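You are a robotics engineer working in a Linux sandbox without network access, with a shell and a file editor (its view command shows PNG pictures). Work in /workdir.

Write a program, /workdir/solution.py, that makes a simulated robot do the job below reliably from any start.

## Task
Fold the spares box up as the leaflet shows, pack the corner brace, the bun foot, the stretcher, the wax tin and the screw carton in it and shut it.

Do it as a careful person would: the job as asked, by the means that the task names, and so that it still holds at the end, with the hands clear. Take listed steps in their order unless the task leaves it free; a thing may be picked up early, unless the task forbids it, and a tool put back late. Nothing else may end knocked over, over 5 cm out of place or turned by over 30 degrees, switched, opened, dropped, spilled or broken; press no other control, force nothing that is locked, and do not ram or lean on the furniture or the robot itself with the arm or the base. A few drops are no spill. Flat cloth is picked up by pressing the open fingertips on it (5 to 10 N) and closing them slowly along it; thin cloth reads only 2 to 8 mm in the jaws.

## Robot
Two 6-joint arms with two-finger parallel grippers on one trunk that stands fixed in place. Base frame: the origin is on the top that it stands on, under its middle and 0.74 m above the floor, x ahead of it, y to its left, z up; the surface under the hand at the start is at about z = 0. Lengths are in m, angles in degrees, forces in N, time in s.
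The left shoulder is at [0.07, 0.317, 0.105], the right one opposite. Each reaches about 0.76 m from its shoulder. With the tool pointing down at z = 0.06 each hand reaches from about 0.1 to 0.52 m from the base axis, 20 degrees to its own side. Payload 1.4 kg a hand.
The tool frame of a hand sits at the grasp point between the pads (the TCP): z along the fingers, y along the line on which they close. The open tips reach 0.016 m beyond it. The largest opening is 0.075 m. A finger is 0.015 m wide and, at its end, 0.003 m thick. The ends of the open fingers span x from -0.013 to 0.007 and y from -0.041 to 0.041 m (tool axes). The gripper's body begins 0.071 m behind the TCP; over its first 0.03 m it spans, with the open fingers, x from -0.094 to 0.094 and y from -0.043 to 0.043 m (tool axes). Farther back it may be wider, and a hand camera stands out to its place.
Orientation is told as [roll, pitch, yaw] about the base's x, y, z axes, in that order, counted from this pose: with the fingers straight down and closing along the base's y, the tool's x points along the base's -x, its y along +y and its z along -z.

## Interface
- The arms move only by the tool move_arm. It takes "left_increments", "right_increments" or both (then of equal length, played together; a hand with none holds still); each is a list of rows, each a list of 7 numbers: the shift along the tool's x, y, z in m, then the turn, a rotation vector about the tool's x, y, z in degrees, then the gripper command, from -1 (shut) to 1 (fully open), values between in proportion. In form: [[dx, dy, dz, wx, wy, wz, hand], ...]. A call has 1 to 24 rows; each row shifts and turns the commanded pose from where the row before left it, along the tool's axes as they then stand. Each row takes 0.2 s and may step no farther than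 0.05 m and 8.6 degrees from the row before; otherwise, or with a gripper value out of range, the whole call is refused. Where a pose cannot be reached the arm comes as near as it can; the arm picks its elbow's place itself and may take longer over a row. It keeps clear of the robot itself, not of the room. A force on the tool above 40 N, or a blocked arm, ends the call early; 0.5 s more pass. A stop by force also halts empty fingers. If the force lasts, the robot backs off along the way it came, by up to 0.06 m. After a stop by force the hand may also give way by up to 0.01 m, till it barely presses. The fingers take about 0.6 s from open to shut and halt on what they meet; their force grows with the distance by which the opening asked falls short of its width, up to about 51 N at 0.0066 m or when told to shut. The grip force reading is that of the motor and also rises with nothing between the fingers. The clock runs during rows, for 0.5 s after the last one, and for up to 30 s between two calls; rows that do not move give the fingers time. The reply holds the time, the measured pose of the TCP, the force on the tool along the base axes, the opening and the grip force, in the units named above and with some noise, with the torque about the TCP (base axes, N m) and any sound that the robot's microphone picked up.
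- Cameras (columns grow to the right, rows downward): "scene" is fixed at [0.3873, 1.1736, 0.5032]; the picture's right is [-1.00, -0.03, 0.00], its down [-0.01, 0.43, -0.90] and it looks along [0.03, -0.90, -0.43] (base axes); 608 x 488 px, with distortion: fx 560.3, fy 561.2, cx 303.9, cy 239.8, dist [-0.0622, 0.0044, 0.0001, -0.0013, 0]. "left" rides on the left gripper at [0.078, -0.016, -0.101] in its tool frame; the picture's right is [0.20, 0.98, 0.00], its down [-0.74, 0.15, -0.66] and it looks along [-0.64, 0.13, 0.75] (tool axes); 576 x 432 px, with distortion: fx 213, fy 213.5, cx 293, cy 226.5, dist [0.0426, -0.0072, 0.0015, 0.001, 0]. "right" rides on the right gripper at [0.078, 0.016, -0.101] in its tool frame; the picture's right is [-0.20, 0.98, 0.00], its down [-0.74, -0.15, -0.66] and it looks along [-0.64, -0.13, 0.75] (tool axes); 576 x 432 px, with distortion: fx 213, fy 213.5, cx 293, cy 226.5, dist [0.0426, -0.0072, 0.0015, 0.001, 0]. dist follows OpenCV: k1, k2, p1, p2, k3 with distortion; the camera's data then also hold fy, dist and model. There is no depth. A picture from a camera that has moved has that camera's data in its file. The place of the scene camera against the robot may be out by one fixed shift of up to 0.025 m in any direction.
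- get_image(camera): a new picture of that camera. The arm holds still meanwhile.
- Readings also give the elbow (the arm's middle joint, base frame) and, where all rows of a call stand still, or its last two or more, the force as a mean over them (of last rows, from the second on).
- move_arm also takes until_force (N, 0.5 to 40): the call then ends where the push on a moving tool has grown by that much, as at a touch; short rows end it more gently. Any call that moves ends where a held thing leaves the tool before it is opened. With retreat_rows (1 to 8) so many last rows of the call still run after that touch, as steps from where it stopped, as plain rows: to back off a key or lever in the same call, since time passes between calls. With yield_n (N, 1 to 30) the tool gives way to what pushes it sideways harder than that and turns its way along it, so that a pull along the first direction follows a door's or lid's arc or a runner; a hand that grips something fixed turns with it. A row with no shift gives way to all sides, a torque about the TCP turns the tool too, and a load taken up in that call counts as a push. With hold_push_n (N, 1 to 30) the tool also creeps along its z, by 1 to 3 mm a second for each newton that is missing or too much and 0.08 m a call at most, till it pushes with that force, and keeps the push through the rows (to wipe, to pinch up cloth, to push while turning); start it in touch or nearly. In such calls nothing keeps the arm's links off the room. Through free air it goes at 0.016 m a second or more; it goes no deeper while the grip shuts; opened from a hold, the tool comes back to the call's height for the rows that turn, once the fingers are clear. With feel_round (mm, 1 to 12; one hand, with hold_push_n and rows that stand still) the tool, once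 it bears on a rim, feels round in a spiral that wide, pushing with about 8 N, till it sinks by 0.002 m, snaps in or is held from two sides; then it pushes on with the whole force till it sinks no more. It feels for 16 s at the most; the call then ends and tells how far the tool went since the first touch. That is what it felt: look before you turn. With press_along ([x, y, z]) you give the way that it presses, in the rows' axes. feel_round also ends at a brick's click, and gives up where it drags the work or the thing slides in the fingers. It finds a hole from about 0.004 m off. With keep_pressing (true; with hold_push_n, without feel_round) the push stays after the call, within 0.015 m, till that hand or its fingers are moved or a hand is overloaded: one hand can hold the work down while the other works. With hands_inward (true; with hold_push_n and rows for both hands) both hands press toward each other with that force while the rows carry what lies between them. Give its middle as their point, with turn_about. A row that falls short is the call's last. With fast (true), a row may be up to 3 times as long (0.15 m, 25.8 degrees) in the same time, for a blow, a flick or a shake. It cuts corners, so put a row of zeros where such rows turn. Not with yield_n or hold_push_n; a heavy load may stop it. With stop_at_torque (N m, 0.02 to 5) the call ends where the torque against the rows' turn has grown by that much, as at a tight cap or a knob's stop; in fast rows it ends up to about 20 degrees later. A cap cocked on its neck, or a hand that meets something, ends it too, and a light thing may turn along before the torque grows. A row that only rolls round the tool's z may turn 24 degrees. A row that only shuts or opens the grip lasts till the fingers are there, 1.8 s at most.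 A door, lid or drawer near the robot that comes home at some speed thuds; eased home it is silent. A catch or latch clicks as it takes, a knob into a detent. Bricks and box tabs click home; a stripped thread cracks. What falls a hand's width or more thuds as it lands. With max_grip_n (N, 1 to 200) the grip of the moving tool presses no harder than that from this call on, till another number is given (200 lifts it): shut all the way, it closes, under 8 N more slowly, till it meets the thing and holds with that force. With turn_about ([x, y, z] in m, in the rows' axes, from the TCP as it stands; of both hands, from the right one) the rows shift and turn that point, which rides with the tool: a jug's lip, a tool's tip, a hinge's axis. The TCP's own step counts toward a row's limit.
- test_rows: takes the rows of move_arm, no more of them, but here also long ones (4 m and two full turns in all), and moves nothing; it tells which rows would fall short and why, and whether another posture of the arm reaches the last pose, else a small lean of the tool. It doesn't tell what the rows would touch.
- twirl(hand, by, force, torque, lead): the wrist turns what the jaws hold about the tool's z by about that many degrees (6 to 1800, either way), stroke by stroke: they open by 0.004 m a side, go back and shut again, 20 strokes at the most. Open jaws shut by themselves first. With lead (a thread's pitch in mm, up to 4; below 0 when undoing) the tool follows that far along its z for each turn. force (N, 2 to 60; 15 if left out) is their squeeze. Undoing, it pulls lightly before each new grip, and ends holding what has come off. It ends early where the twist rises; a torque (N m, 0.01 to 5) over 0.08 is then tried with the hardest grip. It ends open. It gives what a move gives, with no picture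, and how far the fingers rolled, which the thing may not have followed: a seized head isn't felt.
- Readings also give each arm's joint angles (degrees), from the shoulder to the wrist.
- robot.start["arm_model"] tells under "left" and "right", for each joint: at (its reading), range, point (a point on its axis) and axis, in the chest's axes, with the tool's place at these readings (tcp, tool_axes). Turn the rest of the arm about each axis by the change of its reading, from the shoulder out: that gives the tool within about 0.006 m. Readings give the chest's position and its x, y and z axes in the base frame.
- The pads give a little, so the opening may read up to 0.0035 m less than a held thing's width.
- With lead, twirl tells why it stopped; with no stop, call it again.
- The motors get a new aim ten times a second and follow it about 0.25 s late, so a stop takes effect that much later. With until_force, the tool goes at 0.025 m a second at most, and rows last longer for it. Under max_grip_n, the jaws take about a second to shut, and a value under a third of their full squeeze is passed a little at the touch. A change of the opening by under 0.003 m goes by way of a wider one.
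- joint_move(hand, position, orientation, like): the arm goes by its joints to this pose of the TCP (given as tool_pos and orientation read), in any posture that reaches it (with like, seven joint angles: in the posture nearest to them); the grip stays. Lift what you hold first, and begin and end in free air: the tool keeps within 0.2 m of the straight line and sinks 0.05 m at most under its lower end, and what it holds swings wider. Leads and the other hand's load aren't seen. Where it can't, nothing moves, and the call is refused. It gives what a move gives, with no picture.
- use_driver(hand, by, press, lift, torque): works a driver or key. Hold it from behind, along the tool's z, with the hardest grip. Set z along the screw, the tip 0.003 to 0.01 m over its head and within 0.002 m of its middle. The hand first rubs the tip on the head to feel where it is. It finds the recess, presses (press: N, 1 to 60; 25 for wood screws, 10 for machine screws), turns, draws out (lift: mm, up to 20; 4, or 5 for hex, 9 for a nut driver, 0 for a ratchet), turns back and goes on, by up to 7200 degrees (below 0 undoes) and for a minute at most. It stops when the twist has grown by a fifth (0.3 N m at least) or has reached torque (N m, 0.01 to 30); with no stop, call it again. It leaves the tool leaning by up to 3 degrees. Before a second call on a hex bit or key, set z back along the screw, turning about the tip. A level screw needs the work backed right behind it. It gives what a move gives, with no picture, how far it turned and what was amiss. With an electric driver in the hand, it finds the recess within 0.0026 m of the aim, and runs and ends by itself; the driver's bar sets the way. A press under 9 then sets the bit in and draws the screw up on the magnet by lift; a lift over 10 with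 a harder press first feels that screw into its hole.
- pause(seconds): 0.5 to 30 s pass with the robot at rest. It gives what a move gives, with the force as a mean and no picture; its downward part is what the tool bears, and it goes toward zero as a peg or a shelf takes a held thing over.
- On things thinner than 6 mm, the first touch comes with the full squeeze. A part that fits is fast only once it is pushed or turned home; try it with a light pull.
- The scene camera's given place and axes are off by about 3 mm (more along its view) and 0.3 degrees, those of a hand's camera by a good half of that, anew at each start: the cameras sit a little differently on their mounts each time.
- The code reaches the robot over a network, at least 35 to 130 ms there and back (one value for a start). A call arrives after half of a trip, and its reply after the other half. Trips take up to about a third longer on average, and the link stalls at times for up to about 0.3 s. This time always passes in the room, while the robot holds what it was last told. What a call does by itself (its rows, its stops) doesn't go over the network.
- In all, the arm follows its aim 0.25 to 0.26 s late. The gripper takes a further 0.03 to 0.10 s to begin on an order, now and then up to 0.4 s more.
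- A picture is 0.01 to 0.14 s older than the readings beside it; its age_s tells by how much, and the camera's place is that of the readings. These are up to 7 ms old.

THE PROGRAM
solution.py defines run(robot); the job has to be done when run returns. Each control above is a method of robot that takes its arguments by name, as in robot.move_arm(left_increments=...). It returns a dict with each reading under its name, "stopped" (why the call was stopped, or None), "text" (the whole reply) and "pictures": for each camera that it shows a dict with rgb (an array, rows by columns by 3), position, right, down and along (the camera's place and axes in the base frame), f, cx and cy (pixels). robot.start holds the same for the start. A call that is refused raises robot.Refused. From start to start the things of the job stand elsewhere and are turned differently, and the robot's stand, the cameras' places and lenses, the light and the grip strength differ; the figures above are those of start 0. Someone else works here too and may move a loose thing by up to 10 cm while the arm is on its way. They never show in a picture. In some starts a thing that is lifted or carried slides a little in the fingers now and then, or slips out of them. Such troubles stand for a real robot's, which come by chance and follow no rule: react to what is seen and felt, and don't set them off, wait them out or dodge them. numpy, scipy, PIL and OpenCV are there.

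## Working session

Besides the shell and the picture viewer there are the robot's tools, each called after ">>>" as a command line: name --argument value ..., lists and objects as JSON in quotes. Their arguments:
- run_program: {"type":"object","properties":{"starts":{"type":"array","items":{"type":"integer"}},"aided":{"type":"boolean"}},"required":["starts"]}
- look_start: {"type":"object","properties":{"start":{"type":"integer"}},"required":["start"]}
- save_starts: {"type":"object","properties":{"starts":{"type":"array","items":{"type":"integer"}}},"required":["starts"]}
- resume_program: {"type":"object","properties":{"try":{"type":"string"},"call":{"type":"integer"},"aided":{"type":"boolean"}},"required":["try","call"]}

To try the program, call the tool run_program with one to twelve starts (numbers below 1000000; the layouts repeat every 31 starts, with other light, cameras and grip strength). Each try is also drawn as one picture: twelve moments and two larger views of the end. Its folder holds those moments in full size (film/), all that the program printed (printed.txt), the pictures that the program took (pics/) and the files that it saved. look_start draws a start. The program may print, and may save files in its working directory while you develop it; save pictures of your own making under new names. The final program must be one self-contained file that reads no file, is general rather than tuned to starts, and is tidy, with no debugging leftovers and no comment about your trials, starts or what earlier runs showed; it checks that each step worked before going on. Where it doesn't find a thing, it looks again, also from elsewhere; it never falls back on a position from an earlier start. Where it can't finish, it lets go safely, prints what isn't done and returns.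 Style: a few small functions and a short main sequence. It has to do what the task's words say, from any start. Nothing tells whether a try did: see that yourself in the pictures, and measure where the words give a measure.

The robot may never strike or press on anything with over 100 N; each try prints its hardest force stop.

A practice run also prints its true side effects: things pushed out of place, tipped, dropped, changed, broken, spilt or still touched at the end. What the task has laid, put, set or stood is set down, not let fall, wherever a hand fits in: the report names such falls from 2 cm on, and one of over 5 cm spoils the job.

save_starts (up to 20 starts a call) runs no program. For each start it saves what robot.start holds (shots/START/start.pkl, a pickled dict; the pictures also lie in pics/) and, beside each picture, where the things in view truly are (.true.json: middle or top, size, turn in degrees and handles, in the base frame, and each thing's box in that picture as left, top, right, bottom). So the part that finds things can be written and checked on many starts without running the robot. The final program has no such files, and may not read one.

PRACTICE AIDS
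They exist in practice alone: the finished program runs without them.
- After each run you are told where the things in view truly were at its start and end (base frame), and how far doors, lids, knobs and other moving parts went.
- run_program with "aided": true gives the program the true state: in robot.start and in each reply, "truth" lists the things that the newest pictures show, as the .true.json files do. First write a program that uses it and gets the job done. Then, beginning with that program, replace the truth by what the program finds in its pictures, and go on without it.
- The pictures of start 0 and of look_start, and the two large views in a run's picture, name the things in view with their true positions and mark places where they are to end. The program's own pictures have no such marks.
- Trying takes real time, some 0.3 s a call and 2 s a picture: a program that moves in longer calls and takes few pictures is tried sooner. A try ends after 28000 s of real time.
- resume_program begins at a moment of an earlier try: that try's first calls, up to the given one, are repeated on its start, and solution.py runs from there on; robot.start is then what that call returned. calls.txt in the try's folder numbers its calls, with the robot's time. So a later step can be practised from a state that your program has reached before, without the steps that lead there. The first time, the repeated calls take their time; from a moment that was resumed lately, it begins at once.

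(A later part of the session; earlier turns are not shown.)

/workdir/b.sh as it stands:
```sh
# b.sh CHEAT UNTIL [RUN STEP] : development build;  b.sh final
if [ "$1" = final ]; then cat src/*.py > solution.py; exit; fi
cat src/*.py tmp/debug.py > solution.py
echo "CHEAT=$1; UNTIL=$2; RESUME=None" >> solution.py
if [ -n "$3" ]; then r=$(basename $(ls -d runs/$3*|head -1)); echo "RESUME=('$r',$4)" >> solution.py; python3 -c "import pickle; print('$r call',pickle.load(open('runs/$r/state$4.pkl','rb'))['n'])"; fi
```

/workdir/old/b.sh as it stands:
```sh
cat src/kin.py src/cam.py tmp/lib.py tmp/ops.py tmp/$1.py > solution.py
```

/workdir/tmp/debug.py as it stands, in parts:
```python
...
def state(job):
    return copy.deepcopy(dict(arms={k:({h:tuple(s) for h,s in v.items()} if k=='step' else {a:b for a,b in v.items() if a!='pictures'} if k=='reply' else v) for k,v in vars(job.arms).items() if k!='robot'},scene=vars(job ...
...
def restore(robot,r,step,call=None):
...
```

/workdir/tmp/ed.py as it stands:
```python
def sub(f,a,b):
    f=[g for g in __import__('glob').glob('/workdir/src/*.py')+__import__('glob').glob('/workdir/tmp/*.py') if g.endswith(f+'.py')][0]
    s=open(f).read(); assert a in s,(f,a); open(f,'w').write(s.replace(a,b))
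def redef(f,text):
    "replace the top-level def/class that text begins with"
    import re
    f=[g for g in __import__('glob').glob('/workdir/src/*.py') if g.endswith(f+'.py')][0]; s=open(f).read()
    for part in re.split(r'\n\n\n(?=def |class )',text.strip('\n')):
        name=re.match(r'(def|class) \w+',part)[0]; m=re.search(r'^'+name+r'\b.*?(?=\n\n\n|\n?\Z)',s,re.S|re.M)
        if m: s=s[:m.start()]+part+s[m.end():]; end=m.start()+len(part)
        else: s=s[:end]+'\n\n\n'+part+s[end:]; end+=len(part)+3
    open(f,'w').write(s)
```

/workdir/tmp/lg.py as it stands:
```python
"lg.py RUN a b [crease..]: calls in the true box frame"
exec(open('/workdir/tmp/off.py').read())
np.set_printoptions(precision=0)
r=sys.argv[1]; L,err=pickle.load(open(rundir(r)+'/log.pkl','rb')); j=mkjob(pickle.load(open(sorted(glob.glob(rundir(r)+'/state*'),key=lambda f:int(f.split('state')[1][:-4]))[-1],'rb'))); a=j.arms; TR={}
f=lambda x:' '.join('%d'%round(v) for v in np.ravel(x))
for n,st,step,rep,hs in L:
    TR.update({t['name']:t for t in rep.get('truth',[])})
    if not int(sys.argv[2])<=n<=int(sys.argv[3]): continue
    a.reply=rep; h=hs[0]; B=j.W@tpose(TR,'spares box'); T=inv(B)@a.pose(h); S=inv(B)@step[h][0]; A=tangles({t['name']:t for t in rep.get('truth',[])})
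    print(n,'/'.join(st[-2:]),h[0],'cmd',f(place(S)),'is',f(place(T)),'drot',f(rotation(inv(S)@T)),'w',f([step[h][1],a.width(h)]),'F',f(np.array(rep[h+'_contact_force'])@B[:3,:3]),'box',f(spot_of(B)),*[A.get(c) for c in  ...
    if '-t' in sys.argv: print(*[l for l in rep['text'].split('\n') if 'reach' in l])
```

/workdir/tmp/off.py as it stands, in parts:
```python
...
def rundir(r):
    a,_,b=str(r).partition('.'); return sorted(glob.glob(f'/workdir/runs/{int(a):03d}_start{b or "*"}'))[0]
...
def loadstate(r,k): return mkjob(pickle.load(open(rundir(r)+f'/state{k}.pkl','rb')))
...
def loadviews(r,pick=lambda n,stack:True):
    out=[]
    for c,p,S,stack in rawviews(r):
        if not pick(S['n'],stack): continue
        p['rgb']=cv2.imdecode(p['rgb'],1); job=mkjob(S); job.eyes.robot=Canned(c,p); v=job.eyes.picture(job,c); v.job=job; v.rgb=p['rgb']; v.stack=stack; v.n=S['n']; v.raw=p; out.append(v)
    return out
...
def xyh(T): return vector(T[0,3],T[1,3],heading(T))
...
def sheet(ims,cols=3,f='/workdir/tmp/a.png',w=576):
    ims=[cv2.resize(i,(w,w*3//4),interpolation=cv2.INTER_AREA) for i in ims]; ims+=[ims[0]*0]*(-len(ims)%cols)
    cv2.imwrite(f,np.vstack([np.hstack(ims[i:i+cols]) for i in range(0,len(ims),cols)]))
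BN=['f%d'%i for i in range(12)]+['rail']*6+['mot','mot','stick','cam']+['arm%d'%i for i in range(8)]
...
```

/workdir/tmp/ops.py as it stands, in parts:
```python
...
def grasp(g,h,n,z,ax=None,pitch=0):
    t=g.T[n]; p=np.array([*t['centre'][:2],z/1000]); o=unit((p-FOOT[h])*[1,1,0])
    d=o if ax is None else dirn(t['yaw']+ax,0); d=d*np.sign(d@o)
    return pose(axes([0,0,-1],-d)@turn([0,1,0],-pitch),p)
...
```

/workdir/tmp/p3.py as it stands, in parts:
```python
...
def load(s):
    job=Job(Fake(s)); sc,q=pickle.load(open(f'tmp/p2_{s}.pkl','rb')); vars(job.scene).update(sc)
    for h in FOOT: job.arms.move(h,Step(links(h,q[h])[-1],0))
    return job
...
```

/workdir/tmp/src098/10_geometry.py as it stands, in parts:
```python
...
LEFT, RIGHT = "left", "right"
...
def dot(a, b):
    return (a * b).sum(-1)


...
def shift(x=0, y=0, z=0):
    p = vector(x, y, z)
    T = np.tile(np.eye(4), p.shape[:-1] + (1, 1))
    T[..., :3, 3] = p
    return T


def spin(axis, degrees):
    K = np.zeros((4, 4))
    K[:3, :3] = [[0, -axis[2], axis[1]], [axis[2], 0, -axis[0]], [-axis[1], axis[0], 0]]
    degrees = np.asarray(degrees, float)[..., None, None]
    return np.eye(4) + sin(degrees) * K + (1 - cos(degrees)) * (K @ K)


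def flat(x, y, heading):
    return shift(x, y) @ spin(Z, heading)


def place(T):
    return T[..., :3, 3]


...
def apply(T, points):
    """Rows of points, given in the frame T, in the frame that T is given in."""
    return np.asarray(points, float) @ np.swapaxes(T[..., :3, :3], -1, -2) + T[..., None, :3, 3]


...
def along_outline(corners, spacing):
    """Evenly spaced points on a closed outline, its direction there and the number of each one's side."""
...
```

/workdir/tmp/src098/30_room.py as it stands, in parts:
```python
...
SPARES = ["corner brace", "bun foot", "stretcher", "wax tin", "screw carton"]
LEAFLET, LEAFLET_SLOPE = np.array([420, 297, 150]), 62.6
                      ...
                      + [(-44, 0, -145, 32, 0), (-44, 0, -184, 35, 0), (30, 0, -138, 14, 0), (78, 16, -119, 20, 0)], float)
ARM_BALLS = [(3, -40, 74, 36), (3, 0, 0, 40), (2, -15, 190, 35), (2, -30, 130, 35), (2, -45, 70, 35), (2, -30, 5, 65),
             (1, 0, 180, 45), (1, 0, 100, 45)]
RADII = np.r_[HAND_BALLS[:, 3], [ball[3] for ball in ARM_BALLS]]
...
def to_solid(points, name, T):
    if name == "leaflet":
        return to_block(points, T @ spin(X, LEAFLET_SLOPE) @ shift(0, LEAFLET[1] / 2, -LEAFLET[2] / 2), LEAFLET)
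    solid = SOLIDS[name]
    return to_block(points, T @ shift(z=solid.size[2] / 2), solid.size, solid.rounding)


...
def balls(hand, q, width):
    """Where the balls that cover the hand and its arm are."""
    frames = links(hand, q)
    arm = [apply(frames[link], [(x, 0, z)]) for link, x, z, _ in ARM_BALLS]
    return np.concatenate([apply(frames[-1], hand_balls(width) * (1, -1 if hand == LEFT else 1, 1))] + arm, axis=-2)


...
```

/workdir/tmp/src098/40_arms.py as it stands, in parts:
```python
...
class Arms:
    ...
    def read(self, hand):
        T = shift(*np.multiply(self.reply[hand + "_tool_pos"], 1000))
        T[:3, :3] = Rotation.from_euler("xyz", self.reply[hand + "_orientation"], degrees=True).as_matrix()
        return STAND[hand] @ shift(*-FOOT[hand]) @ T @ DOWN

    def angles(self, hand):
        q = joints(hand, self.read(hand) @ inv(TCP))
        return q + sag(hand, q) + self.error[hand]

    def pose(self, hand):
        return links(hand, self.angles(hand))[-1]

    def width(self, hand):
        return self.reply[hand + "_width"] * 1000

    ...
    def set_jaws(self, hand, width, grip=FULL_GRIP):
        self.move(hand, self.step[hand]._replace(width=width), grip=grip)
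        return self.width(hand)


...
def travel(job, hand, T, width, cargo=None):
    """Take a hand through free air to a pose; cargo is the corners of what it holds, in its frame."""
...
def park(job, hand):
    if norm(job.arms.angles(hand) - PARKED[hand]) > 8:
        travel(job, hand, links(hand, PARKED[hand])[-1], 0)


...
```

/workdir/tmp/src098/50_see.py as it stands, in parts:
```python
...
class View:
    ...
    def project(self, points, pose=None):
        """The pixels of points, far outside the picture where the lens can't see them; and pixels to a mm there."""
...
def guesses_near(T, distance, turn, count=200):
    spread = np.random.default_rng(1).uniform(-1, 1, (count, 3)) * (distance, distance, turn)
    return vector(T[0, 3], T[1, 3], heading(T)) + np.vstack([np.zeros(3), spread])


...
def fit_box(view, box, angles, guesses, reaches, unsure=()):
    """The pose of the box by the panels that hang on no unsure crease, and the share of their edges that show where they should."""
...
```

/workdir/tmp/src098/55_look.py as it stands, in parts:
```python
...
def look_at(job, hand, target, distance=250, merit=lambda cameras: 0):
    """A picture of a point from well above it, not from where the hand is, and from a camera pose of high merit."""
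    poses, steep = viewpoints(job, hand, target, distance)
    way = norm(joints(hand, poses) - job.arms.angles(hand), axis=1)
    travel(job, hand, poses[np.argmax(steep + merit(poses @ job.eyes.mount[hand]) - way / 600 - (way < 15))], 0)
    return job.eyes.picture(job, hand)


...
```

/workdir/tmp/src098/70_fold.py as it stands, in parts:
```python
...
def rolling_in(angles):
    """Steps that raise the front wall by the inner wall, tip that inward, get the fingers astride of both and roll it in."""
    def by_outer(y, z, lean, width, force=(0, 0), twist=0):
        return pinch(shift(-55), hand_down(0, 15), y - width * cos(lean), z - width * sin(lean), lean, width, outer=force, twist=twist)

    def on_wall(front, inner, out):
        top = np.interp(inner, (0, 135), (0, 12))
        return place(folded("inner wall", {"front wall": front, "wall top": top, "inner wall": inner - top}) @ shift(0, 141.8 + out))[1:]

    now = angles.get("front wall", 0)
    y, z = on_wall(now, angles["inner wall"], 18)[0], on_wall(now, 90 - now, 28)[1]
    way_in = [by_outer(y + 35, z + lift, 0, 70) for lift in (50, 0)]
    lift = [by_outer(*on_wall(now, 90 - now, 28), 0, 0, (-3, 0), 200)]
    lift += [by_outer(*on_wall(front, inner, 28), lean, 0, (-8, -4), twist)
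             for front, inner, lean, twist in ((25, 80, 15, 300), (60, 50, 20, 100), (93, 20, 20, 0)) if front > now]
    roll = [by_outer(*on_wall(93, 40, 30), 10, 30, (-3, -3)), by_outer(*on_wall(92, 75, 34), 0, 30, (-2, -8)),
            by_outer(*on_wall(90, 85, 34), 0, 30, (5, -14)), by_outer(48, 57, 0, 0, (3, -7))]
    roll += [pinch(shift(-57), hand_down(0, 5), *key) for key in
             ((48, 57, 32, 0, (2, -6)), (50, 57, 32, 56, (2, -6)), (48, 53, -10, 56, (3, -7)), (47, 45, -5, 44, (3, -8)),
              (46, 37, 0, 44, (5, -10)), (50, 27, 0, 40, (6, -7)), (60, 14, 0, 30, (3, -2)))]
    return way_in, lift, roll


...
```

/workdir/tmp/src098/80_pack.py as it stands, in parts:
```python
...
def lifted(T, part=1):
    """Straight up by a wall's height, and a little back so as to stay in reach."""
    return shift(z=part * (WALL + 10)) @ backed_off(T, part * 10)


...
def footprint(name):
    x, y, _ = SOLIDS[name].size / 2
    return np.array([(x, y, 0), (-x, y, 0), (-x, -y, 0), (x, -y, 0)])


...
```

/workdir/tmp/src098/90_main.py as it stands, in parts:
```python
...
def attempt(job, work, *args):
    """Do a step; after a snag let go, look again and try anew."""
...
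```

View /workdir/tmp/a.png

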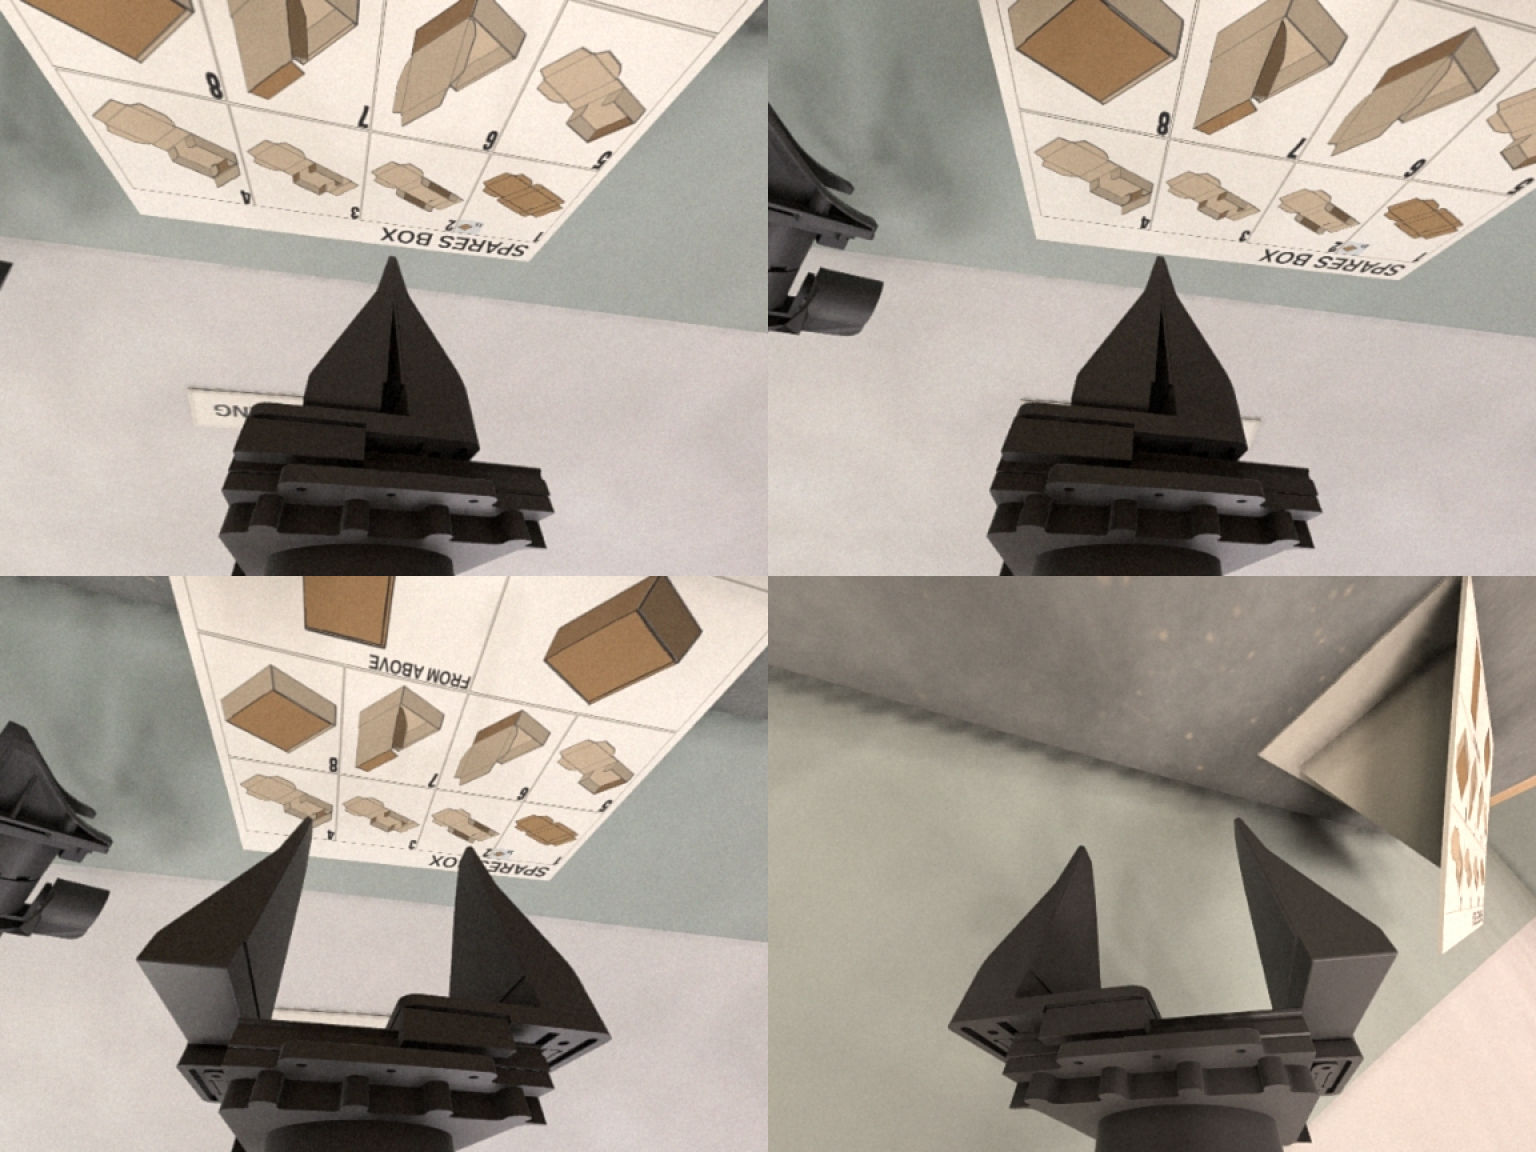

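```bash
cd /workdir && cat src/10_geometry.py | sed -n 95,180p; cat > tmp/t.py <<'E'
exec(open('/workdir/tmp/off.py').read())
np.set_printoptions(precision=0)
L,err=pickle.load(open(rundir('98.14')+'/log.pkl','rb')); j=loadstate('98.14',13); a=j.arms
print(xyh(j.scene.places['leaflet']), j.truth['leaflet'])
for n,st,step,rep,hs in L:
    if 380<=n<=391:
        a.reply=rep; q=a.angles('right'); c=balls('right',q,a.width('right')); d=to_solid(c,'leaflet',j.scene.places['leaflet'])-RADII
        k=np.argsort(d)[:3]; T=j.scene.places['leaflet']@spin(X,LEAFLET_SLOPE)
        print(n,st[-1],q,[(BN[i],round(d[i]),apply(inv(T),c[i:i+1])[0]) for i in k],[ (t['centre'],t['yaw']) for t in rep.get('truth',[]) if t['name']=='leaflet'])
for s in (2,8,11,13,15,25,26,30,0,14):
    j=loadstate(f'98.{s}',1); t=j.truth['leaflet']; T=j.W@flat(*np.multiply(t['centre'][:2],1000),t['yaw']); print(s,xyh(inv(T)@j.scene.places['leaflet']),t['size'] if 'size' in t else '')
E
python3 tmp/t.py; python3 tmp/lg.py 98.25 258 282 "front wall" "wall top" "inner wall"
```

```text
def between(A, B, part):
    change = inv(A) @ B
    return A @ motion(place(change) * part, rotation(change) * part)


def rows_needed(A, B, length, angle):
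    change = inv(A) @ B
    return int(max(norm(place(change)) / length, norm(rotation(change)) / angle)) + 1


def to_segment(points, a, b):
    along = np.clip(dot(points - a, b - a) / dot(b - a, b - a), 0, 1)
    return norm(points - a - along[..., None] * (b - a), axis=-1)


def along_outline(corners, spacing):
    """Evenly spaced points on a closed outline, its direction there and the number of each one's side."""
    sides = np.roll(corners, -1, 0) - corners
    lengths = norm(sides, axis=1)
    counts = (lengths / spacing + 0.5).astype(int)
    side = np.repeat(np.arange(len(corners)), counts)
    part = (np.arange(len(side)) - (np.cumsum(counts) - counts)[side] + 0.5) / counts[side]
    return corners[side] + sides[side] * part[:, None], sides[side] / lengths[side, None], side


# ---------------------------------------------------------------- the arms' kinematics

FOOT = {LEFT: vector(60, 300, 0), RIGHT: vector(60, -300, 0)}
STAND = {hand: shift(*foot) for hand, foot in FOOT.items()}  # refined from pictures
UPPER, FORE, WRIST, CRANK = 264, 252.3, 73.9, 13.76
JOINTS = [(shift(z=105), Z, 0), (shift(20), Y, 0), (shift(z=UPPER), Y, -CRANK),
          (shift(z=FORE), Y, CRANK), (shift(z=WRIST), -X, 0), (shift(), Z, 0)]
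TIP, TCP = shift(44, 0, 184.4), shift(z=-18)
JOINT_RANGE = np.array([[-148, -88, 24, -88, -88, -118], [148, 118, 175, 88, 88, 118]])
STIFFNESS = np.radians([80e3, 80e3, 80e3, 10e3, 10e3, 10e3])
WEIGHTS = [(1, 132, 14.4), (2, 126, 9.6), (3, 37, 4.6), (4, 0, 3.9), (5, 80, 6.9)]  # link, place along it, weight
FLEX, BACKLASH = np.array([0, 3, 3, 23, 23, 0]) * 1e-5, 0.15


def links(hand, q):
    """The frames of the six links and of the fingertips at these joint angles."""
    frames = [STAND[hand]]
    for k, (offset, axis, zero) in enumerate(JOINTS):
        frames.append(frames[-1] @ offset @ spin(axis, q[..., k] + zero))
    return frames[1:] + [frames[-1] @ TIP]


def joints(hand, T):
    """The joint angles for a hand's pose; out of reach, the elbow's is out of its range."""
    T = inv(STAND[hand]) @ T
    wrist = place(T @ inv(TIP)) - 105 * Z
    azimuth = atan(wrist[..., 1], wrist[..., 0])
    out, side = vector(cos(azimuth), sin(azimuth), 0), vector(-sin(azimuth), cos(azimuth), 0)
    x, z = T[..., :3, 0], T[..., :3, 2]
    yaw = np.degrees(np.arcsin(np.clip(dot(z, side), -1, 1)))
    pitch = atan(dot(z, out), z[..., 2]) % 360
    r, h = dot(wrist, out) - 20 - WRIST * sin(pitch), wrist[..., 2] - WRIST * cos(pitch)
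    stretch = (r * r + h * h - UPPER ** 2 - FORE ** 2) / (2 * UPPER * FORE)
    bend = np.degrees(np.arccos(np.clip(stretch, -1, 1)))
    shoulder = atan(r, h) - atan(FORE * sin(bend), UPPER + FORE * cos(bend))
    elbow = bend + CRANK - 100 * np.maximum(stretch - 1, 0)
    level = vector(cos(azimuth) * cos(pitch), sin(azimuth) * cos(pitch), -sin(pitch))
    roll = atan(dot(np.cross(level, x), z), dot(level, x))
    return vector(azimuth, shoulder, elbow, pitch - shoulder - bend - CRANK, yaw, roll)


def give(hand, q, load):
    """How far the soft joints give way when the hand exerts a force and a moment, in its own axes."""
    frames = links(hand, q)
    force, moment = (dot(frames[-1][..., :3, :3], load[..., None, k:k + 3]) for k in (0, 3))
    return torques(frames, force, place(frames[-1]), moment) / STIFFNESS


def sag(hand, q):
    """How far the joints hang under the arm's weight without their readings showing it."""
    frames = links(hand, q)
    load = sum(torques(frames, -weight * Z, place(frames[link] @ shift(z=z))) * (np.arange(6) <= link) for link, z, weight in WEIGHTS)
    return load * FLEX + BACKLASH * np.tanh(load / 100)


def torques(frames, force, point, moment=0):
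    return vector(*(dot(T[..., :3, :3] @ axis, np.cross(point - place(T), force) + moment) for T, (_, axis, _) in zip(frames, JOINTS)))


[ 425.  112. -132.] {'name': 'leaflet', 'centre': [0.496, 0.056, 0.133], 'size': [0.42, 0.193, 0.265], 'yaw': -131.0, 'tilt': 0, 'foot_top_z': [0.0, 0.265]}
380 travel [ 32. -19.  84.  75.  -0.   0.] [('f6', 98, array([294., 288.,  57.])), ('f0', 98, array([293., 287.,  59.])), ('f7', 103, array([299., 300.,  63.]))] [([0.496, 0.056, 0.133], -131.0)]
381 travel [ 32. -19.  84.  75.  -0.   0.] [('f6', 98, array([294., 288.,  57.])), ('f0', 98, array([293., 287.,  59.])), ('f7', 103, array([299., 300.,  63.]))] [([0.496, 0.056, 0.133], -131.0)]
382 travel [ 17. -32. 141.  31.   2. -35.] [('rail', 81, array([308., 212.,   4.])), ('rail', 83, array([310., 257., -36.])), ('f5', 92, array([313., 193., -46.]))] [([0.496, 0.056, 0.133], -131.0)]
385 travel [ 33.  -6. 127.  45. -41.  86.] [('f4', 17, array([238., 166., -72.])), ('cam', 18, array([247., 101.,   9.])), ('arm0', 23, array([261., 242.,  31.]))] [([0.496, 0.056, 0.133], -131.0)]
387 take_hold [ 25.  -0. 132.  26. -39.  75.] [('cam', 14, array([244.,  84., -49.])), ('f4', 14, array([ 235.,  149., -130.])), ('arm0', 15, array([261., 230., -28.]))] [([0.516, 0.051, 0.133], -126.0)]
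388 take_hold [ 25.  -0. 133.  25. -39.  75.] [('cam', 15, array([245.,  80., -50.])), ('arm0', 16, array([262., 227., -29.])), ('f4', 25, array([ 246.,  142., -130.]))] [([0.516, 0.051, 0.133], -126.0)]
389 set_jaws [ 25.  -0. 133.  25. -39.  75.] [('cam', 15, array([245.,  80., -50.])), ('arm0', 16, array([262., 227., -29.])), ('f4', 26, array([ 247.,  141., -130.]))] [([0.516, 0.051, 0.133], -126.0)]
390 carry_spare [ 30.  -4. 129.  38. -41.  82.] [('arm0', 14, array([260., 233.,   7.])), ('cam', 17, array([247.,  90., -14.])), ('f4', 29, array([250., 152., -95.]))] [([0.516, 0.051, 0.133], -126.0)]
391 travel [ 42. -29. 115.  57. -28.  32.] [('f0', 67, array([279., 210.,  15.])), ('f1', 71, array([282., 219.,  27.])), ('f3', 72, array([278., 241.,  40.]))] [([0.516, 0.051, 0.133], -126.0)]
2 [  1. -91.  -0.] [0.42, 0.193, 0.265]
258 lock_front/pin r cmd 28 -245 12 is 27 -248 12 drot 0 0 0 w 70 70 F 0 -1 0 box 263 206 0 0.0 0.2 48.3
259 lock_front/pin r cmd 28 -245 0 is 29 -252 -2 drot 0 1 -1 w 70 70 F 0 1 22 box 263 206 0 0.0 0.2 48.3
260 approach/travel l cmd -57 155 80 is -57 154 82 drot 0 0 0 w 70 70 F 0 -1 -1 box 263 206 0 0.0 0.2 48.3
262 lock_front l cmd -55 157 30 is -57 157 34 drot 0 0 0 w 70 70 F 0 -1 0 box 263 206 0 0.0 0.2 48.3
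263 lock_front l cmd -55 75 85 is -57 122 68 drot 1 0 0 w 0 3 F 0 9 1 box 263 205 0 14.5 8.6 82.1
264 lock_front l cmd -55 74 85 is -58 68 87 drot 1 0 0 w 0 3 F 0 5 6 box 263 206 0 90.9 -1.9 22.7
265 lock_front l cmd -56 49 79 is -66 20 68 drot 7 2 -1 w 30 30 F -1 -2 0 box 263 206 0 46.4 0.4 47.9
266 let_go l cmd -66 20 68 is -67 19 68 drot 0 0 0 w 30 30 F 0 0 -1 box 263 206 0 46.4 0.4 47.9
267 let_go r cmd 28 -252 -2 is 26 -247 4 drot 0 -1 0 w 70 70 F 1 2 3 box 263 206 0 46.4 0.4 47.9
268 let_go/set_jaws l cmd -66 20 68 is -67 19 68 drot 0 0 0 w 50 50 F 0 0 0 box 263 206 0 46.4 0.4 47.9
269 let_go l cmd -66 19 115 is -67 19 115 drot 0 0 0 w 50 50 F 1 0 -1 box 262 205 0 None None 47.9
270 let_go/set_jaws r cmd 29 -251 -2 is 27 -245 4 drot 0 -1 0 w 75 75 F 0 2 2 box 262 205 0 None None 47.9
271 let_go r cmd 27 -246 115 is 24 -247 112 drot 0 1 0 w 75 75 F -1 3 2 box 262 205 0 46.4 0.4 47.9
272 park/travel r cmd 261 -382 289 is 259 -380 289 drot -1 0 -1 w 0 0 F -1 0 0 box 262 205 0 46.4 0.4 47.9
273 look_at/travel l cmd -93 -31 155 is -94 -30 157 drot 0 0 0 w 0 0 F 0 0 0 box 262 205 0 46.4 0.4 47.9
275 approach/travel r cmd 30 -246 70 is 30 -245 70 drot 0 0 0 w 70 70 F 0 0 0 box 262 205 0 None None None
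277 lock_front/pin r cmd 28 -246 12 is 28 -244 13 drot 0 0 0 w 70 70 F 0 0 0 box 262 205 0 None None None
278 lock_front/pin r cmd 28 -246 0 is 28 -251 -2 drot 0 2 -1 w 70 70 F 1 1 22 box 262 205 0 None None None
279 approach/travel l cmd -57 124 122 is -57 123 122 drot 0 0 0 w 70 70 F 0 -1 0 box 262 205 0 46.4 0.4 47.9
281 lock_front l cmd -57 126 72 is -57 125 75 drot 0 0 0 w 70 70 F 0 0 -1 box 262 205 0 46.4 0.4 47.9
282 lock_front l cmd -57 73 85 is -59 73 83 drot 2 0 0 w 0 2 F 1 4 7 box 262 205 0 89.5 -2.1 22.0Traceback (most recent call last):
  File "/workdir/tmp/t.py", line 11, in <module>
    j=loadstate(f'98.{s}',1); t=j.truth['leaflet']; T=j.W@flat(*np.multiply(t['centre'][:2],1000),t['yaw']); print(s,xyh(inv(T)@j.scene.places['leaflet']),t['size'] if 'size' in t else '')
                                ~~~~~~~^^^^^^^^^^^
KeyError: 'leaflet'
```

```bash
cd /workdir && cat > tmp/t.py <<'E'
exec(open('/workdir/tmp/off.py').read())
ims=[]
for s in (2,8,11,13,25,14):
    v=loadviews(f'98.{s}',lambda n,st:n<=1)[0]; j=loadstate(f'98.{s}',1); a=v.job.arms; a.error=j.arms.error
    im=cv2.resize(v.rgb[...,::-1].copy(),None,fx=3,fy=3,interpolation=cv2.INTER_CUBIC)
    c=balls('left',a.angles('left'),75); px,sc=v.project(c)
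    for p,r in list(zip(px,sc*RADII))[18:]: cv2.circle(im,(int(p[0]*3),int(p[1]*3)),int(r*3),(0,255,0),1)
    x,y=(px[22]*3).astype(int); x=np.clip(x,300,im.shape[1]-400); y=max(y,260); ims.append(im[y-260:y+265,x-300:x+400]); print(a.angles('left'))
sheet(ims,3,w=480)
E
python3 tmp/t.py
```

```text
[ 58.16   2.09 103.44  75.03   1.81  60.1 ]
[ 59.36   1.52 101.11  74.69   0.66  57.94]
[ 59.16   1.68 101.34  74.93   1.46  56.48]
[62.34 22.1  80.32 79.42 -0.09 64.45]
[ 58.9    1.84 104.14  75.36   2.23  60.26]
[59.1   1.22 99.97 75.22 -2.07 60.2 ]
```

View /workdir/tmp/a.png

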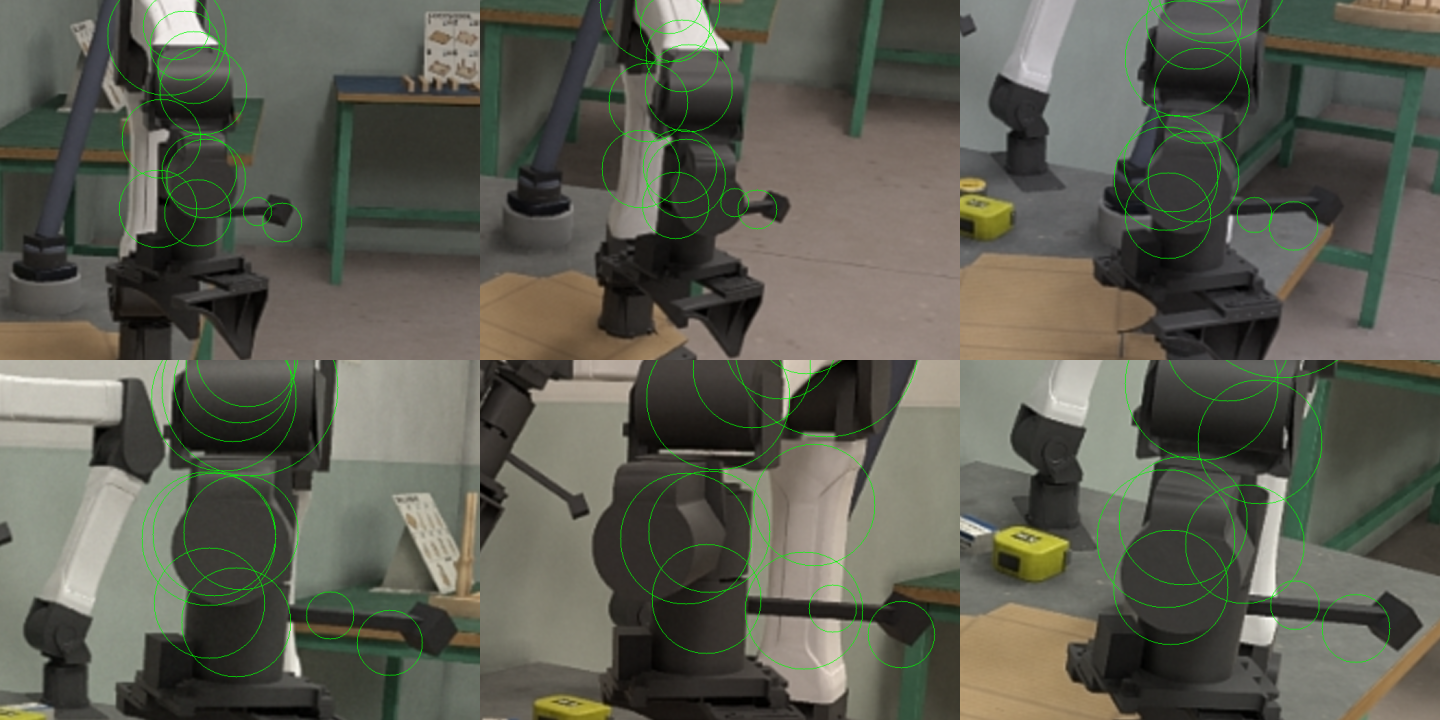

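```bash
cd /workdir && ls runs/098_start25/film; cat > tmp/t.py <<'E'
exec(open('/workdir/tmp/off.py').read())
import re,os
ims=[]
for s in (2,8,11,13,15,25,26,30,0,14):
    v=loadviews(f'98.{s}',lambda n,st:n<=1)[0]; j=loadstate(f'98.{s}',1); a=j.arms
    L,_=pickle.load(open(rundir(f'98.{s}')+'/log.pkl','rb'))
    # shift of scene camera from the box
    B,_=fit_box(v,j.scene.box,{},guesses_near(j.scene.box,60,10,3000),(12,8,5,3,2))
    d=place(B)-place(v.pose); d/=norm(d); off=place(j.scene.box-B); v.pose=shift(*(off-d*dot(off,d)))@v.pose
    for f in sorted(glob.glob(rundir(f'98.{s}')+'/film/*')):
        m=re.findall(r'([\d.]+)s',os.path.basename(f))
        if not m: continue
        t=float(m[0]); e=min(L,key=lambda e:abs(e[3]['time_s']-t))
        if abs(e[3]['time_s']-t)>.6: continue
        a.reply=e[3]; q=a.angles('left')
        if q[0]>25: continue
        im=cv2.imread(f); k=3*608/im.shape[1]; im=cv2.resize(im,None,fx=k,fy=k,interpolation=cv2.INTER_CUBIC)
        c=balls('left',q,a.width('left')); px,sc=v.project(c)
        for p,r in list(zip(px,sc*RADII))[12:]: cv2.circle(im,(int(p[0]*3),int(p[1]*3)),int(r*3),(0,255,0),1)
        x,y=(px[22]*3).astype(int); x=np.clip(x,200,im.shape[1]-400); y=max(y,170); ims.append(im[y-170:y+280,x-200:x+400]); print(s,t,q)
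sheet(ims[:6],3,w=520)
E
python3 tmp/t.py
```

```text
00_0s.png
01_34s.png
02_76s.png
03_145s.png
04_214s.png
05_308s.png
06_479s.png
07_680s.png
08_891s.png
09_1044s.png
10_1222s.png
11_1409s.png
2 32.0 [-23.13 -27.19 128.77  72.61   4.35  59.77]
2 166.0 [ 21.72  -7.18 143.48  20.59 -25.88 -43.99]
2 240.0 [16.1  29.75 89.95 45.32  2.32 -8.09]
2 342.0 [  5.3   20.73 112.3   62.45  31.34 -42.41]
2 477.0 [-18.95  11.34  94.64  68.77  -4.88  66.17]
2 662.0 [ 2.39 36.31 89.09 74.5  18.35 46.42]
2 1254.0 [ -3.47  26.24 103.45  70.14 -33.17  46.36]
8 38.0 [  9.51 -11.09 115.61  67.75  -6.45  85.13]
8 206.0 [-15.26   8.69 118.3   43.03   5.03 -35.58]
8 296.0 [  1.96  25.81 106.26  66.12  31.49 -46.35]
8 423.0 [-26.35  15.59  93.74  65.49  -0.85 -68.33]
8 592.0 [ 6.87 31.34 74.69 65.77 -7.67 53.11]
8 958.0 [ 21.16  12.14  95.23  73.18  -7.33 -34.11]
8 1122.0 [ 18.16  -3.39 116.64  57.81   8.5  -23.45]
11 306.0 [  4.37  22.4  108.37  67.12  34.95 -44.29]
11 479.0 [ 17.17   9.24 116.6   65.86  -5.17 -17.74]
11 664.0 [ 2.51 38.54 85.05 77.3  17.78 45.41]
11 820.0 [ 22.39  17.34 114.74  26.37  26.74  17.17]
11 1191.0 [  1.74  16.46 112.23  56.06  22.82 -39.25]
11 1386.0 [ 20.72  -4.82 102.87  73.92 -21.64  13.58]
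13 209.0 [-10.09  27.12  97.68  64.16  -6.18 -22.83]
13 334.0 [ 17.08  -8.57 135.54  36.68  13.51 -27.28]
13 472.0 [ 15.68  -3.77 125.73  57.99  -2.11 -19.9 ]
13 726.0 [-4.89 25.07 80.66 75.33 -0.18 40.18]
13 1000.0 [  3.08   1.18 108.74  62.09   3.34 -28.51]
13 1239.0 [-24.53  -2.52 132.26  39.5   -2.79  24.37]
15 34.0 [ -7.56 -13.73 106.34  74.88  15.34  14.53]
15 164.0 [ 16.59   9.94 128.27  14.54 -22.11 -53.58]
15 240.0 [-11.52  25.62  91.77  58.16   8.38 -57.63]
15 332.0 [  6.97 -12.9  112.    73.46   2.33 -63.52]
15 459.0 [-14.09  -5.76 127.27  57.66  -1.55  30.1 ]
15 1186.0 [-24.11  -0.11 129.87  39.81  -2.57  24.32]
15 1328.0 [ 21.58  -6.08 103.07  75.5  -21.75  14.36]
25 34.0 [ 10.16  -1.63 107.59  70.21  -4.59  86.63]
25 308.0 [ 18.55 -14.15 115.51  77.89  -9.09  42.15]
25 479.0 [  0.38 -15.5  108.79  72.38   3.6   46.85]
25 680.0 [ 18.37 -30.01 117.74  72.01 -20.8   75.22]
25 891.0 [ 24.73  51.03  57.4   34.27 -14.14  36.53]
25 1044.0 [-46.95 -10.96 136.97  44.27  11.3  -46.51]
25 1222.0 [ 19.47  -4.8  117.28  58.92   8.1  -22.6 ]
26 34.0 [-11.48 -40.7  144.73  53.41  34.1  -92.32]
26 148.0 [ -9.68  35.02  76.9   79.81   1.88 -27.63]
26 211.0 [ 14.1   28.94  98.16  62.79 -26.25   6.62]
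26 300.0 [  5.11  19.26 111.53  66.89  35.23 -44.36]
26 470.0 [-25.73   9.42  98.95  65.76   1.52  17.98]
26 654.0 [ 8.69 15.04 93.85 71.54  0.51 53.44]
26 822.0 [  2.12   9.37  93.15  65.83   1.24 -40.24]
26 1192.0 [-22.72 -14.48 139.02  33.58  -4.77  26.22]
30 32.0 [-11.07 -28.22 129.84  66.27   1.85  60.2 ]
30 162.0 [-10.92  17.62 110.88  52.43   2.68 -22.15]
30 230.0 [  0.76  46.77  63.83  50.33  14.15 -34.51]
30 323.0 [ -1.28  22.47 111.63  59.35  39.01 -47.67]
30 505.0 [-21.12  20.63  83.    70.83  -5.04  66.39]
30 700.0 [ 9.16 20.97 96.89 64.66 -6.72 54.96]
30 863.0 [13.72 27.59 73.77 62.36 -7.1  60.74]
30 1249.0 [ -3.21  12.19 118.14  48.72  29.04 -42.07]
0 33.0 [-42.11 -44.39 128.6   72.61  34.84 -64.54]
0 205.0 [ 17.27  10.51 129.99  15.24 -25.47 -45.99]
0 289.0 [-11.95  27.03  90.73  57.86   8.24 -56.61]
0 456.0 [-23.45  11.04  99.53  64.55  -1.24 -67.4 ]
0 643.0 [ 0.39 39.47 84.1  77.02 18.19 46.23]
0 1170.0 [-24.17   0.78 129.31  39.45  -2.79  24.15]
0 1312.0 [ 20.91  -6.27 103.62  75.06 -22.03  14.51]
14 37.0 [-29.04   3.66 107.33  72.74   5.59  50.38]
14 168.0 [ -9.92  28.73  95.87  61.38  -6.93 -65.32]
14 243.0 [-21.99  -9.93 109.97  70.83   9.64 -54.15]
14 350.0 [  3.39 -20.23 108.36  71.68 -10.42 -57.02]
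14 489.0 [  5.29   6.64 114.96  58.01  -2.22  94.71]
14 678.0 [ 20.56  15.45  89.37  71.24 -24.19  74.15]
14 1296.0 [ -3.46  26.68 102.05  69.85 -33.63  46.05]
14 1459.0 [ 20.31  -4.58 101.92  74.68 -22.3   14.89]
```

View /workdir/tmp/a.png

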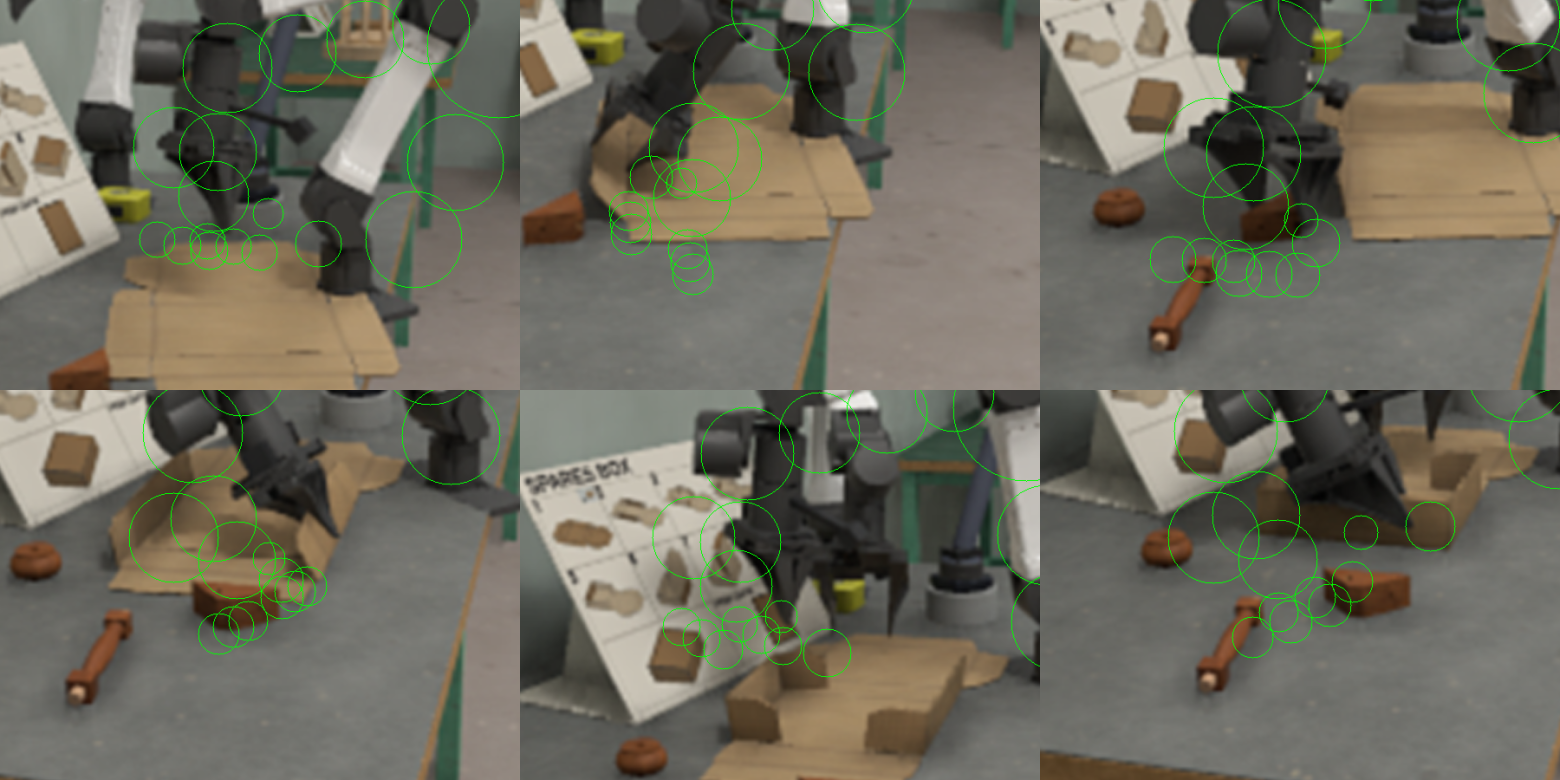

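```bash
cd /workdir && python3 - <<'E'
import sys; sys.path.insert(0,'tmp')
from ed import *
sub('30_room','(3, -40, 74, 36)','(3, -48, 68, 45)')
sub('70_fold','by_outer(*on_wall(93, 40, 30), 10, 30, (-3, -3))','by_outer(*on_wall(93, 40, 22), 10, 20, (-3, -3))')
E
cat x.sh; cat > tmp/x5.py <<'E'
import random as _r
class Dropped(Exception): pass
def run(robot):
    job=restore(robot,'098_start25',9)
    attempt(job,lock_front); pickle.dump(state(job),open('state10.pkl','wb')); print('locked',SPY.n)
    old=set_down; rng=np.random.default_rng(int(time.time()))
    def drop(job,name,hand,grasp,target):
        p=place(inv(job.scene.box)@target)
        if abs(p[0])>100 or abs(p[1])>85: return old(job,name,hand,grasp,target)
        at={'corner brace':(30,70),'bun foot':(-30,72),'stretcher':(30,-30),'wax tin':(-92,0),'screw carton':(-70,-92)}[name]
        T=job.scene.box@shift(at[0]-p[0],at[1]-p[1],15)@inv(job.scene.box)@target@grasp.grip
        travel(job,hand,lifted(T),0,cargo=apply(inv(grasp.grip),along_outline(footprint(name),15)[0]))
        job.arms.set_jaws(hand,75); robot.pause(seconds=2); raise Dropped
    globals()['set_down']=drop
    for name in SPARES:
        try: attempt(job,pack,name)
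        except Dropped: pass
        park(job,RIGHT)
        for k in range(2): look_at(job,LEFT,place(SPY.pose(name)),200)
        t=SPY.truth[name]; job.scene.places[name]=SPY.pose(name); print('\n',name,SPY.n,place(inv(job.scene.box)@SPY.pose(name)),t)
E
sh x.sh x5
```

```text
sh b.sh 1 None; cat tmp/$1.py >> solution.py
```

>>> resume_program --try "098_start25" --call 255 --aided true

```text
start 25: the program ran to its end; ended at 1006 s after 159 calls; force stops 2, the hardest at 40 N; side effects: spares wax was dropped, not set down; spares foot was dropped, not set down; spares screws was dropped, not set down; spares brace was dropped, not set down; spares stretcher was dropped, not set down; corner brace was let fall 7 cm into its place; picture: runs/099_start25/film.png
truly, at the start (base frame, m): spares box middle [0.315, 0.393, 0.002], turned 175.0 degrees; corner brace middle [0.381, 0.616, 0.016], turned 173.0 degrees; spares box inside top [0.314, 0.391, 0.003], turned 175.0 degrees; bun foot middle [0.552, 0.462, 0.014], turned 127.0 degrees; stretcher middle [0.649, 0.529, 0.011], turned -13.0 degrees; wax tin middle [0.375, -0.265, 0.011], turned 153.0 degrees; screw carton middle [0.276, -0.019, 0.013], turned 86.0 degrees; spares box right front ear middle [0.198, 0.514, 0.002], turned to -0.0 degrees (shut 90.0, open 0.0); spares box right side middle [0.188, 0.404, 0.002], turned to 0.0 degrees (shut 90.0, open 0.0); spares box wall top middle [0.327, 0.531, 0.002], turned to -0.0 degrees (shut 90.0, open 0.0); spares box front wall middle [0.324, 0.502, 0.002], turned to -0.0 degrees (shut 90.0, open 0.0); spares box inner wall middle [0.329, 0.559, 0.002], turned to -0.0 degrees (shut 90.0, open 0.0); tape measure middle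 [0.198, -0.071, 0.019], turned -49.0 degrees; spares box right back ear middle [0.178, 0.295, 0.002], turned to 0.0 degrees (shut 90.0, open 0.0); spares box back wall middle [0.305, 0.284, 0.002], turned to -0.0 degrees (shut 90.0, open 0.0); spares box left front ear middle [0.451, 0.491, 0.002], turned to -0.0 degrees (shut 90.0, open 0.0)
truly, at the end (base frame, m): spares box middle [0.361, 0.292, 0.002], turned 135.0 degrees; corner brace middle [0.422, 0.309, 0.021], turned 155.0 degrees; spares box inside top [0.36, 0.291, 0.003], turned 135.0 degrees; bun foot middle [0.344, 0.38, 0.017], turned 34.0 degrees; stretcher middle [0.349, 0.252, 0.014], turned -37.0 degrees; wax tin middle [0.32, 0.329, 0.014], turned 59.0 degrees; screw carton middle [0.229, 0.21, 0.016], turned -114.0 degrees; spares box back wall middle [0.283, 0.215, 0.002], turned to -0.0 degrees (shut 90.0, open 0.0); spares box lid middle [0.209, 0.141, 0.002], turned to 0.0 degrees (shut 90.0, open 0.0); spares box right back ear middle [0.253, 0.288, 0.027], turned to 92.0 degrees (shut 90.0, open 0.0); spares box left back ear middle [0.355, 0.183, 0.027], turned to 89.4 degrees (shut 90.0, open 0.0); spares box right lid wing middle [0.124, 0.222, 0.002], turned to 0.2 degrees (shut 90.0, open 0.0); spares box left lid wing middle [0.289, 0.056, 0.002], turned to 0.2 degrees (shut 90.0, open 0.0); spares box right side middle [0.289, 0.365, 0.027], turned to 89.3 degrees (shut 90.0, open 0.0); spares box left side middle [0.433, 0.22, 0.027], turned to 89.1 degrees (shut 90.0, open 0.0); spares box lid flap middle [0.138, 0.071, 0.002], turned to 0.2 degrees (shut 90.0, open 0.0)
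truly, parts that move: spares box right front ear turns from 90 (shut) to 0 (open) degrees: -0 at the start, -15.8 to 136.2 on the way, 89.6 at the end; spares box right side turns from 90 (shut) to 0 (open) degrees: 0 at the start, 0 to 141.9 on the way, 89.3 at the end; spares box wall top turns from 90 (shut) to 0 (open) degrees: -0 at the start, -1.9 to 88 on the way, 85 at the end; spares box front wall turns from 90 (shut) to 0 (open) degrees: -0 at the start, -0.4 to 90.9 on the way, 89.5 at the end; spares box inner wall turns from 90 (shut) to 0 (open) degrees: -0 at the start, -0.1 to 122.7 on the way, 94.2 at the end; spares box right back ear turns from 90 (shut) to 0 (open) degrees: 0 at the start, -15.8 to 168.5 on the way, 92 at the end; spares box back wall turns from 90 (shut) to 0 (open) degrees: -0 at the start, -3.9 to 6 on the way, -0 at the end; spares box left front ear turns from 90 (shut) to 0 (open) degrees: -0 at the start, -10.4 to 137 on the way, 89.6 at the end
((30,-245,125,25),) !280 ['heard: click, click']
FW=88 locked 285
pick CB:l s0 l0 w36 
 corner brace 300 [28. 56.  0.] {'name': 'corner brace', 'centre': [0.42, 0.312, 0.021], 'size': [0.084, 0.036, 0.031], 'yaw': 134.0, 'tilt': 90, 'foot_top_z': [0.003, 0.039]}
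pick BF:l s0 l0 w50 Trying again: it slipped from the fingers.
pick BF:l s0 l0 w51 
 bun foot 335 [-72.  29.   0.] {'name': 'bun foot', 'centre': [0.33, 0.364, 0.017], 'size': [0.052, 0.052, 0.028], 'yaw': 47.0, 'tilt': 0, 'foot_top_z': [0.003, 0.031]}
pick STR:l s0 l12 w18 
 stretcher 351 [ 21. -31.   0.] {'name': 'stretcher', 'centre': [0.354, 0.256, 0.014], 'size': [0.16, 0.021, 0.021], 'yaw': -44.0, 'tilt': 0, 'foot_top_z': [0.003, 0.024]}
pick WT:r s0 l12 w50 !367 ['heard: thud']

 wax tin 373 [-55.  -3.   0.] {'name': 'wax tin', 'centre': [0.32, 0.329, 0.014], 'size': [0.052, 0.052, 0.021], 'yaw': 59.0, 'tilt': 0, 'foot_top_z': [0.003, 0.024]}
pick SC:r s0 l0 w40 pick SC:l s0 l-12 w64 
 screw carton 409 [ -35. -152.    0.] {'name': 'screw carton', 'centre': [0.229, 0.21, 0.016], 'size': [0.062, 0.04, 0.026], 'yaw': -114.0, 'tilt': 180, 'foot_top_z': [0.003, 0.029]}
```

```bash
cd /workdir && cat > tmp/t.py <<'E'
exec(open('/workdir/tmp/off.py').read())
V=loadviews('99.25',lambda n,st:n>=368)
print([(v.n,v.stack[-2:]) for v in V])
ims=[]
for v in V[-2:]+V[:2]:
    ims.append(v.rgb[:300,88:488,::-1].copy())
sheet(ims,2,w=720)
E
python3 tmp/t.py
```

```text
[(371, []), (373, []), (376, ['find_spare', 'look_at']), (379, ['take_hold', 'check_spare']), (395, ['find_spare', 'look_at']), (399, ['take_hold', 'check_spare']), (407, []), (409, [])]
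```

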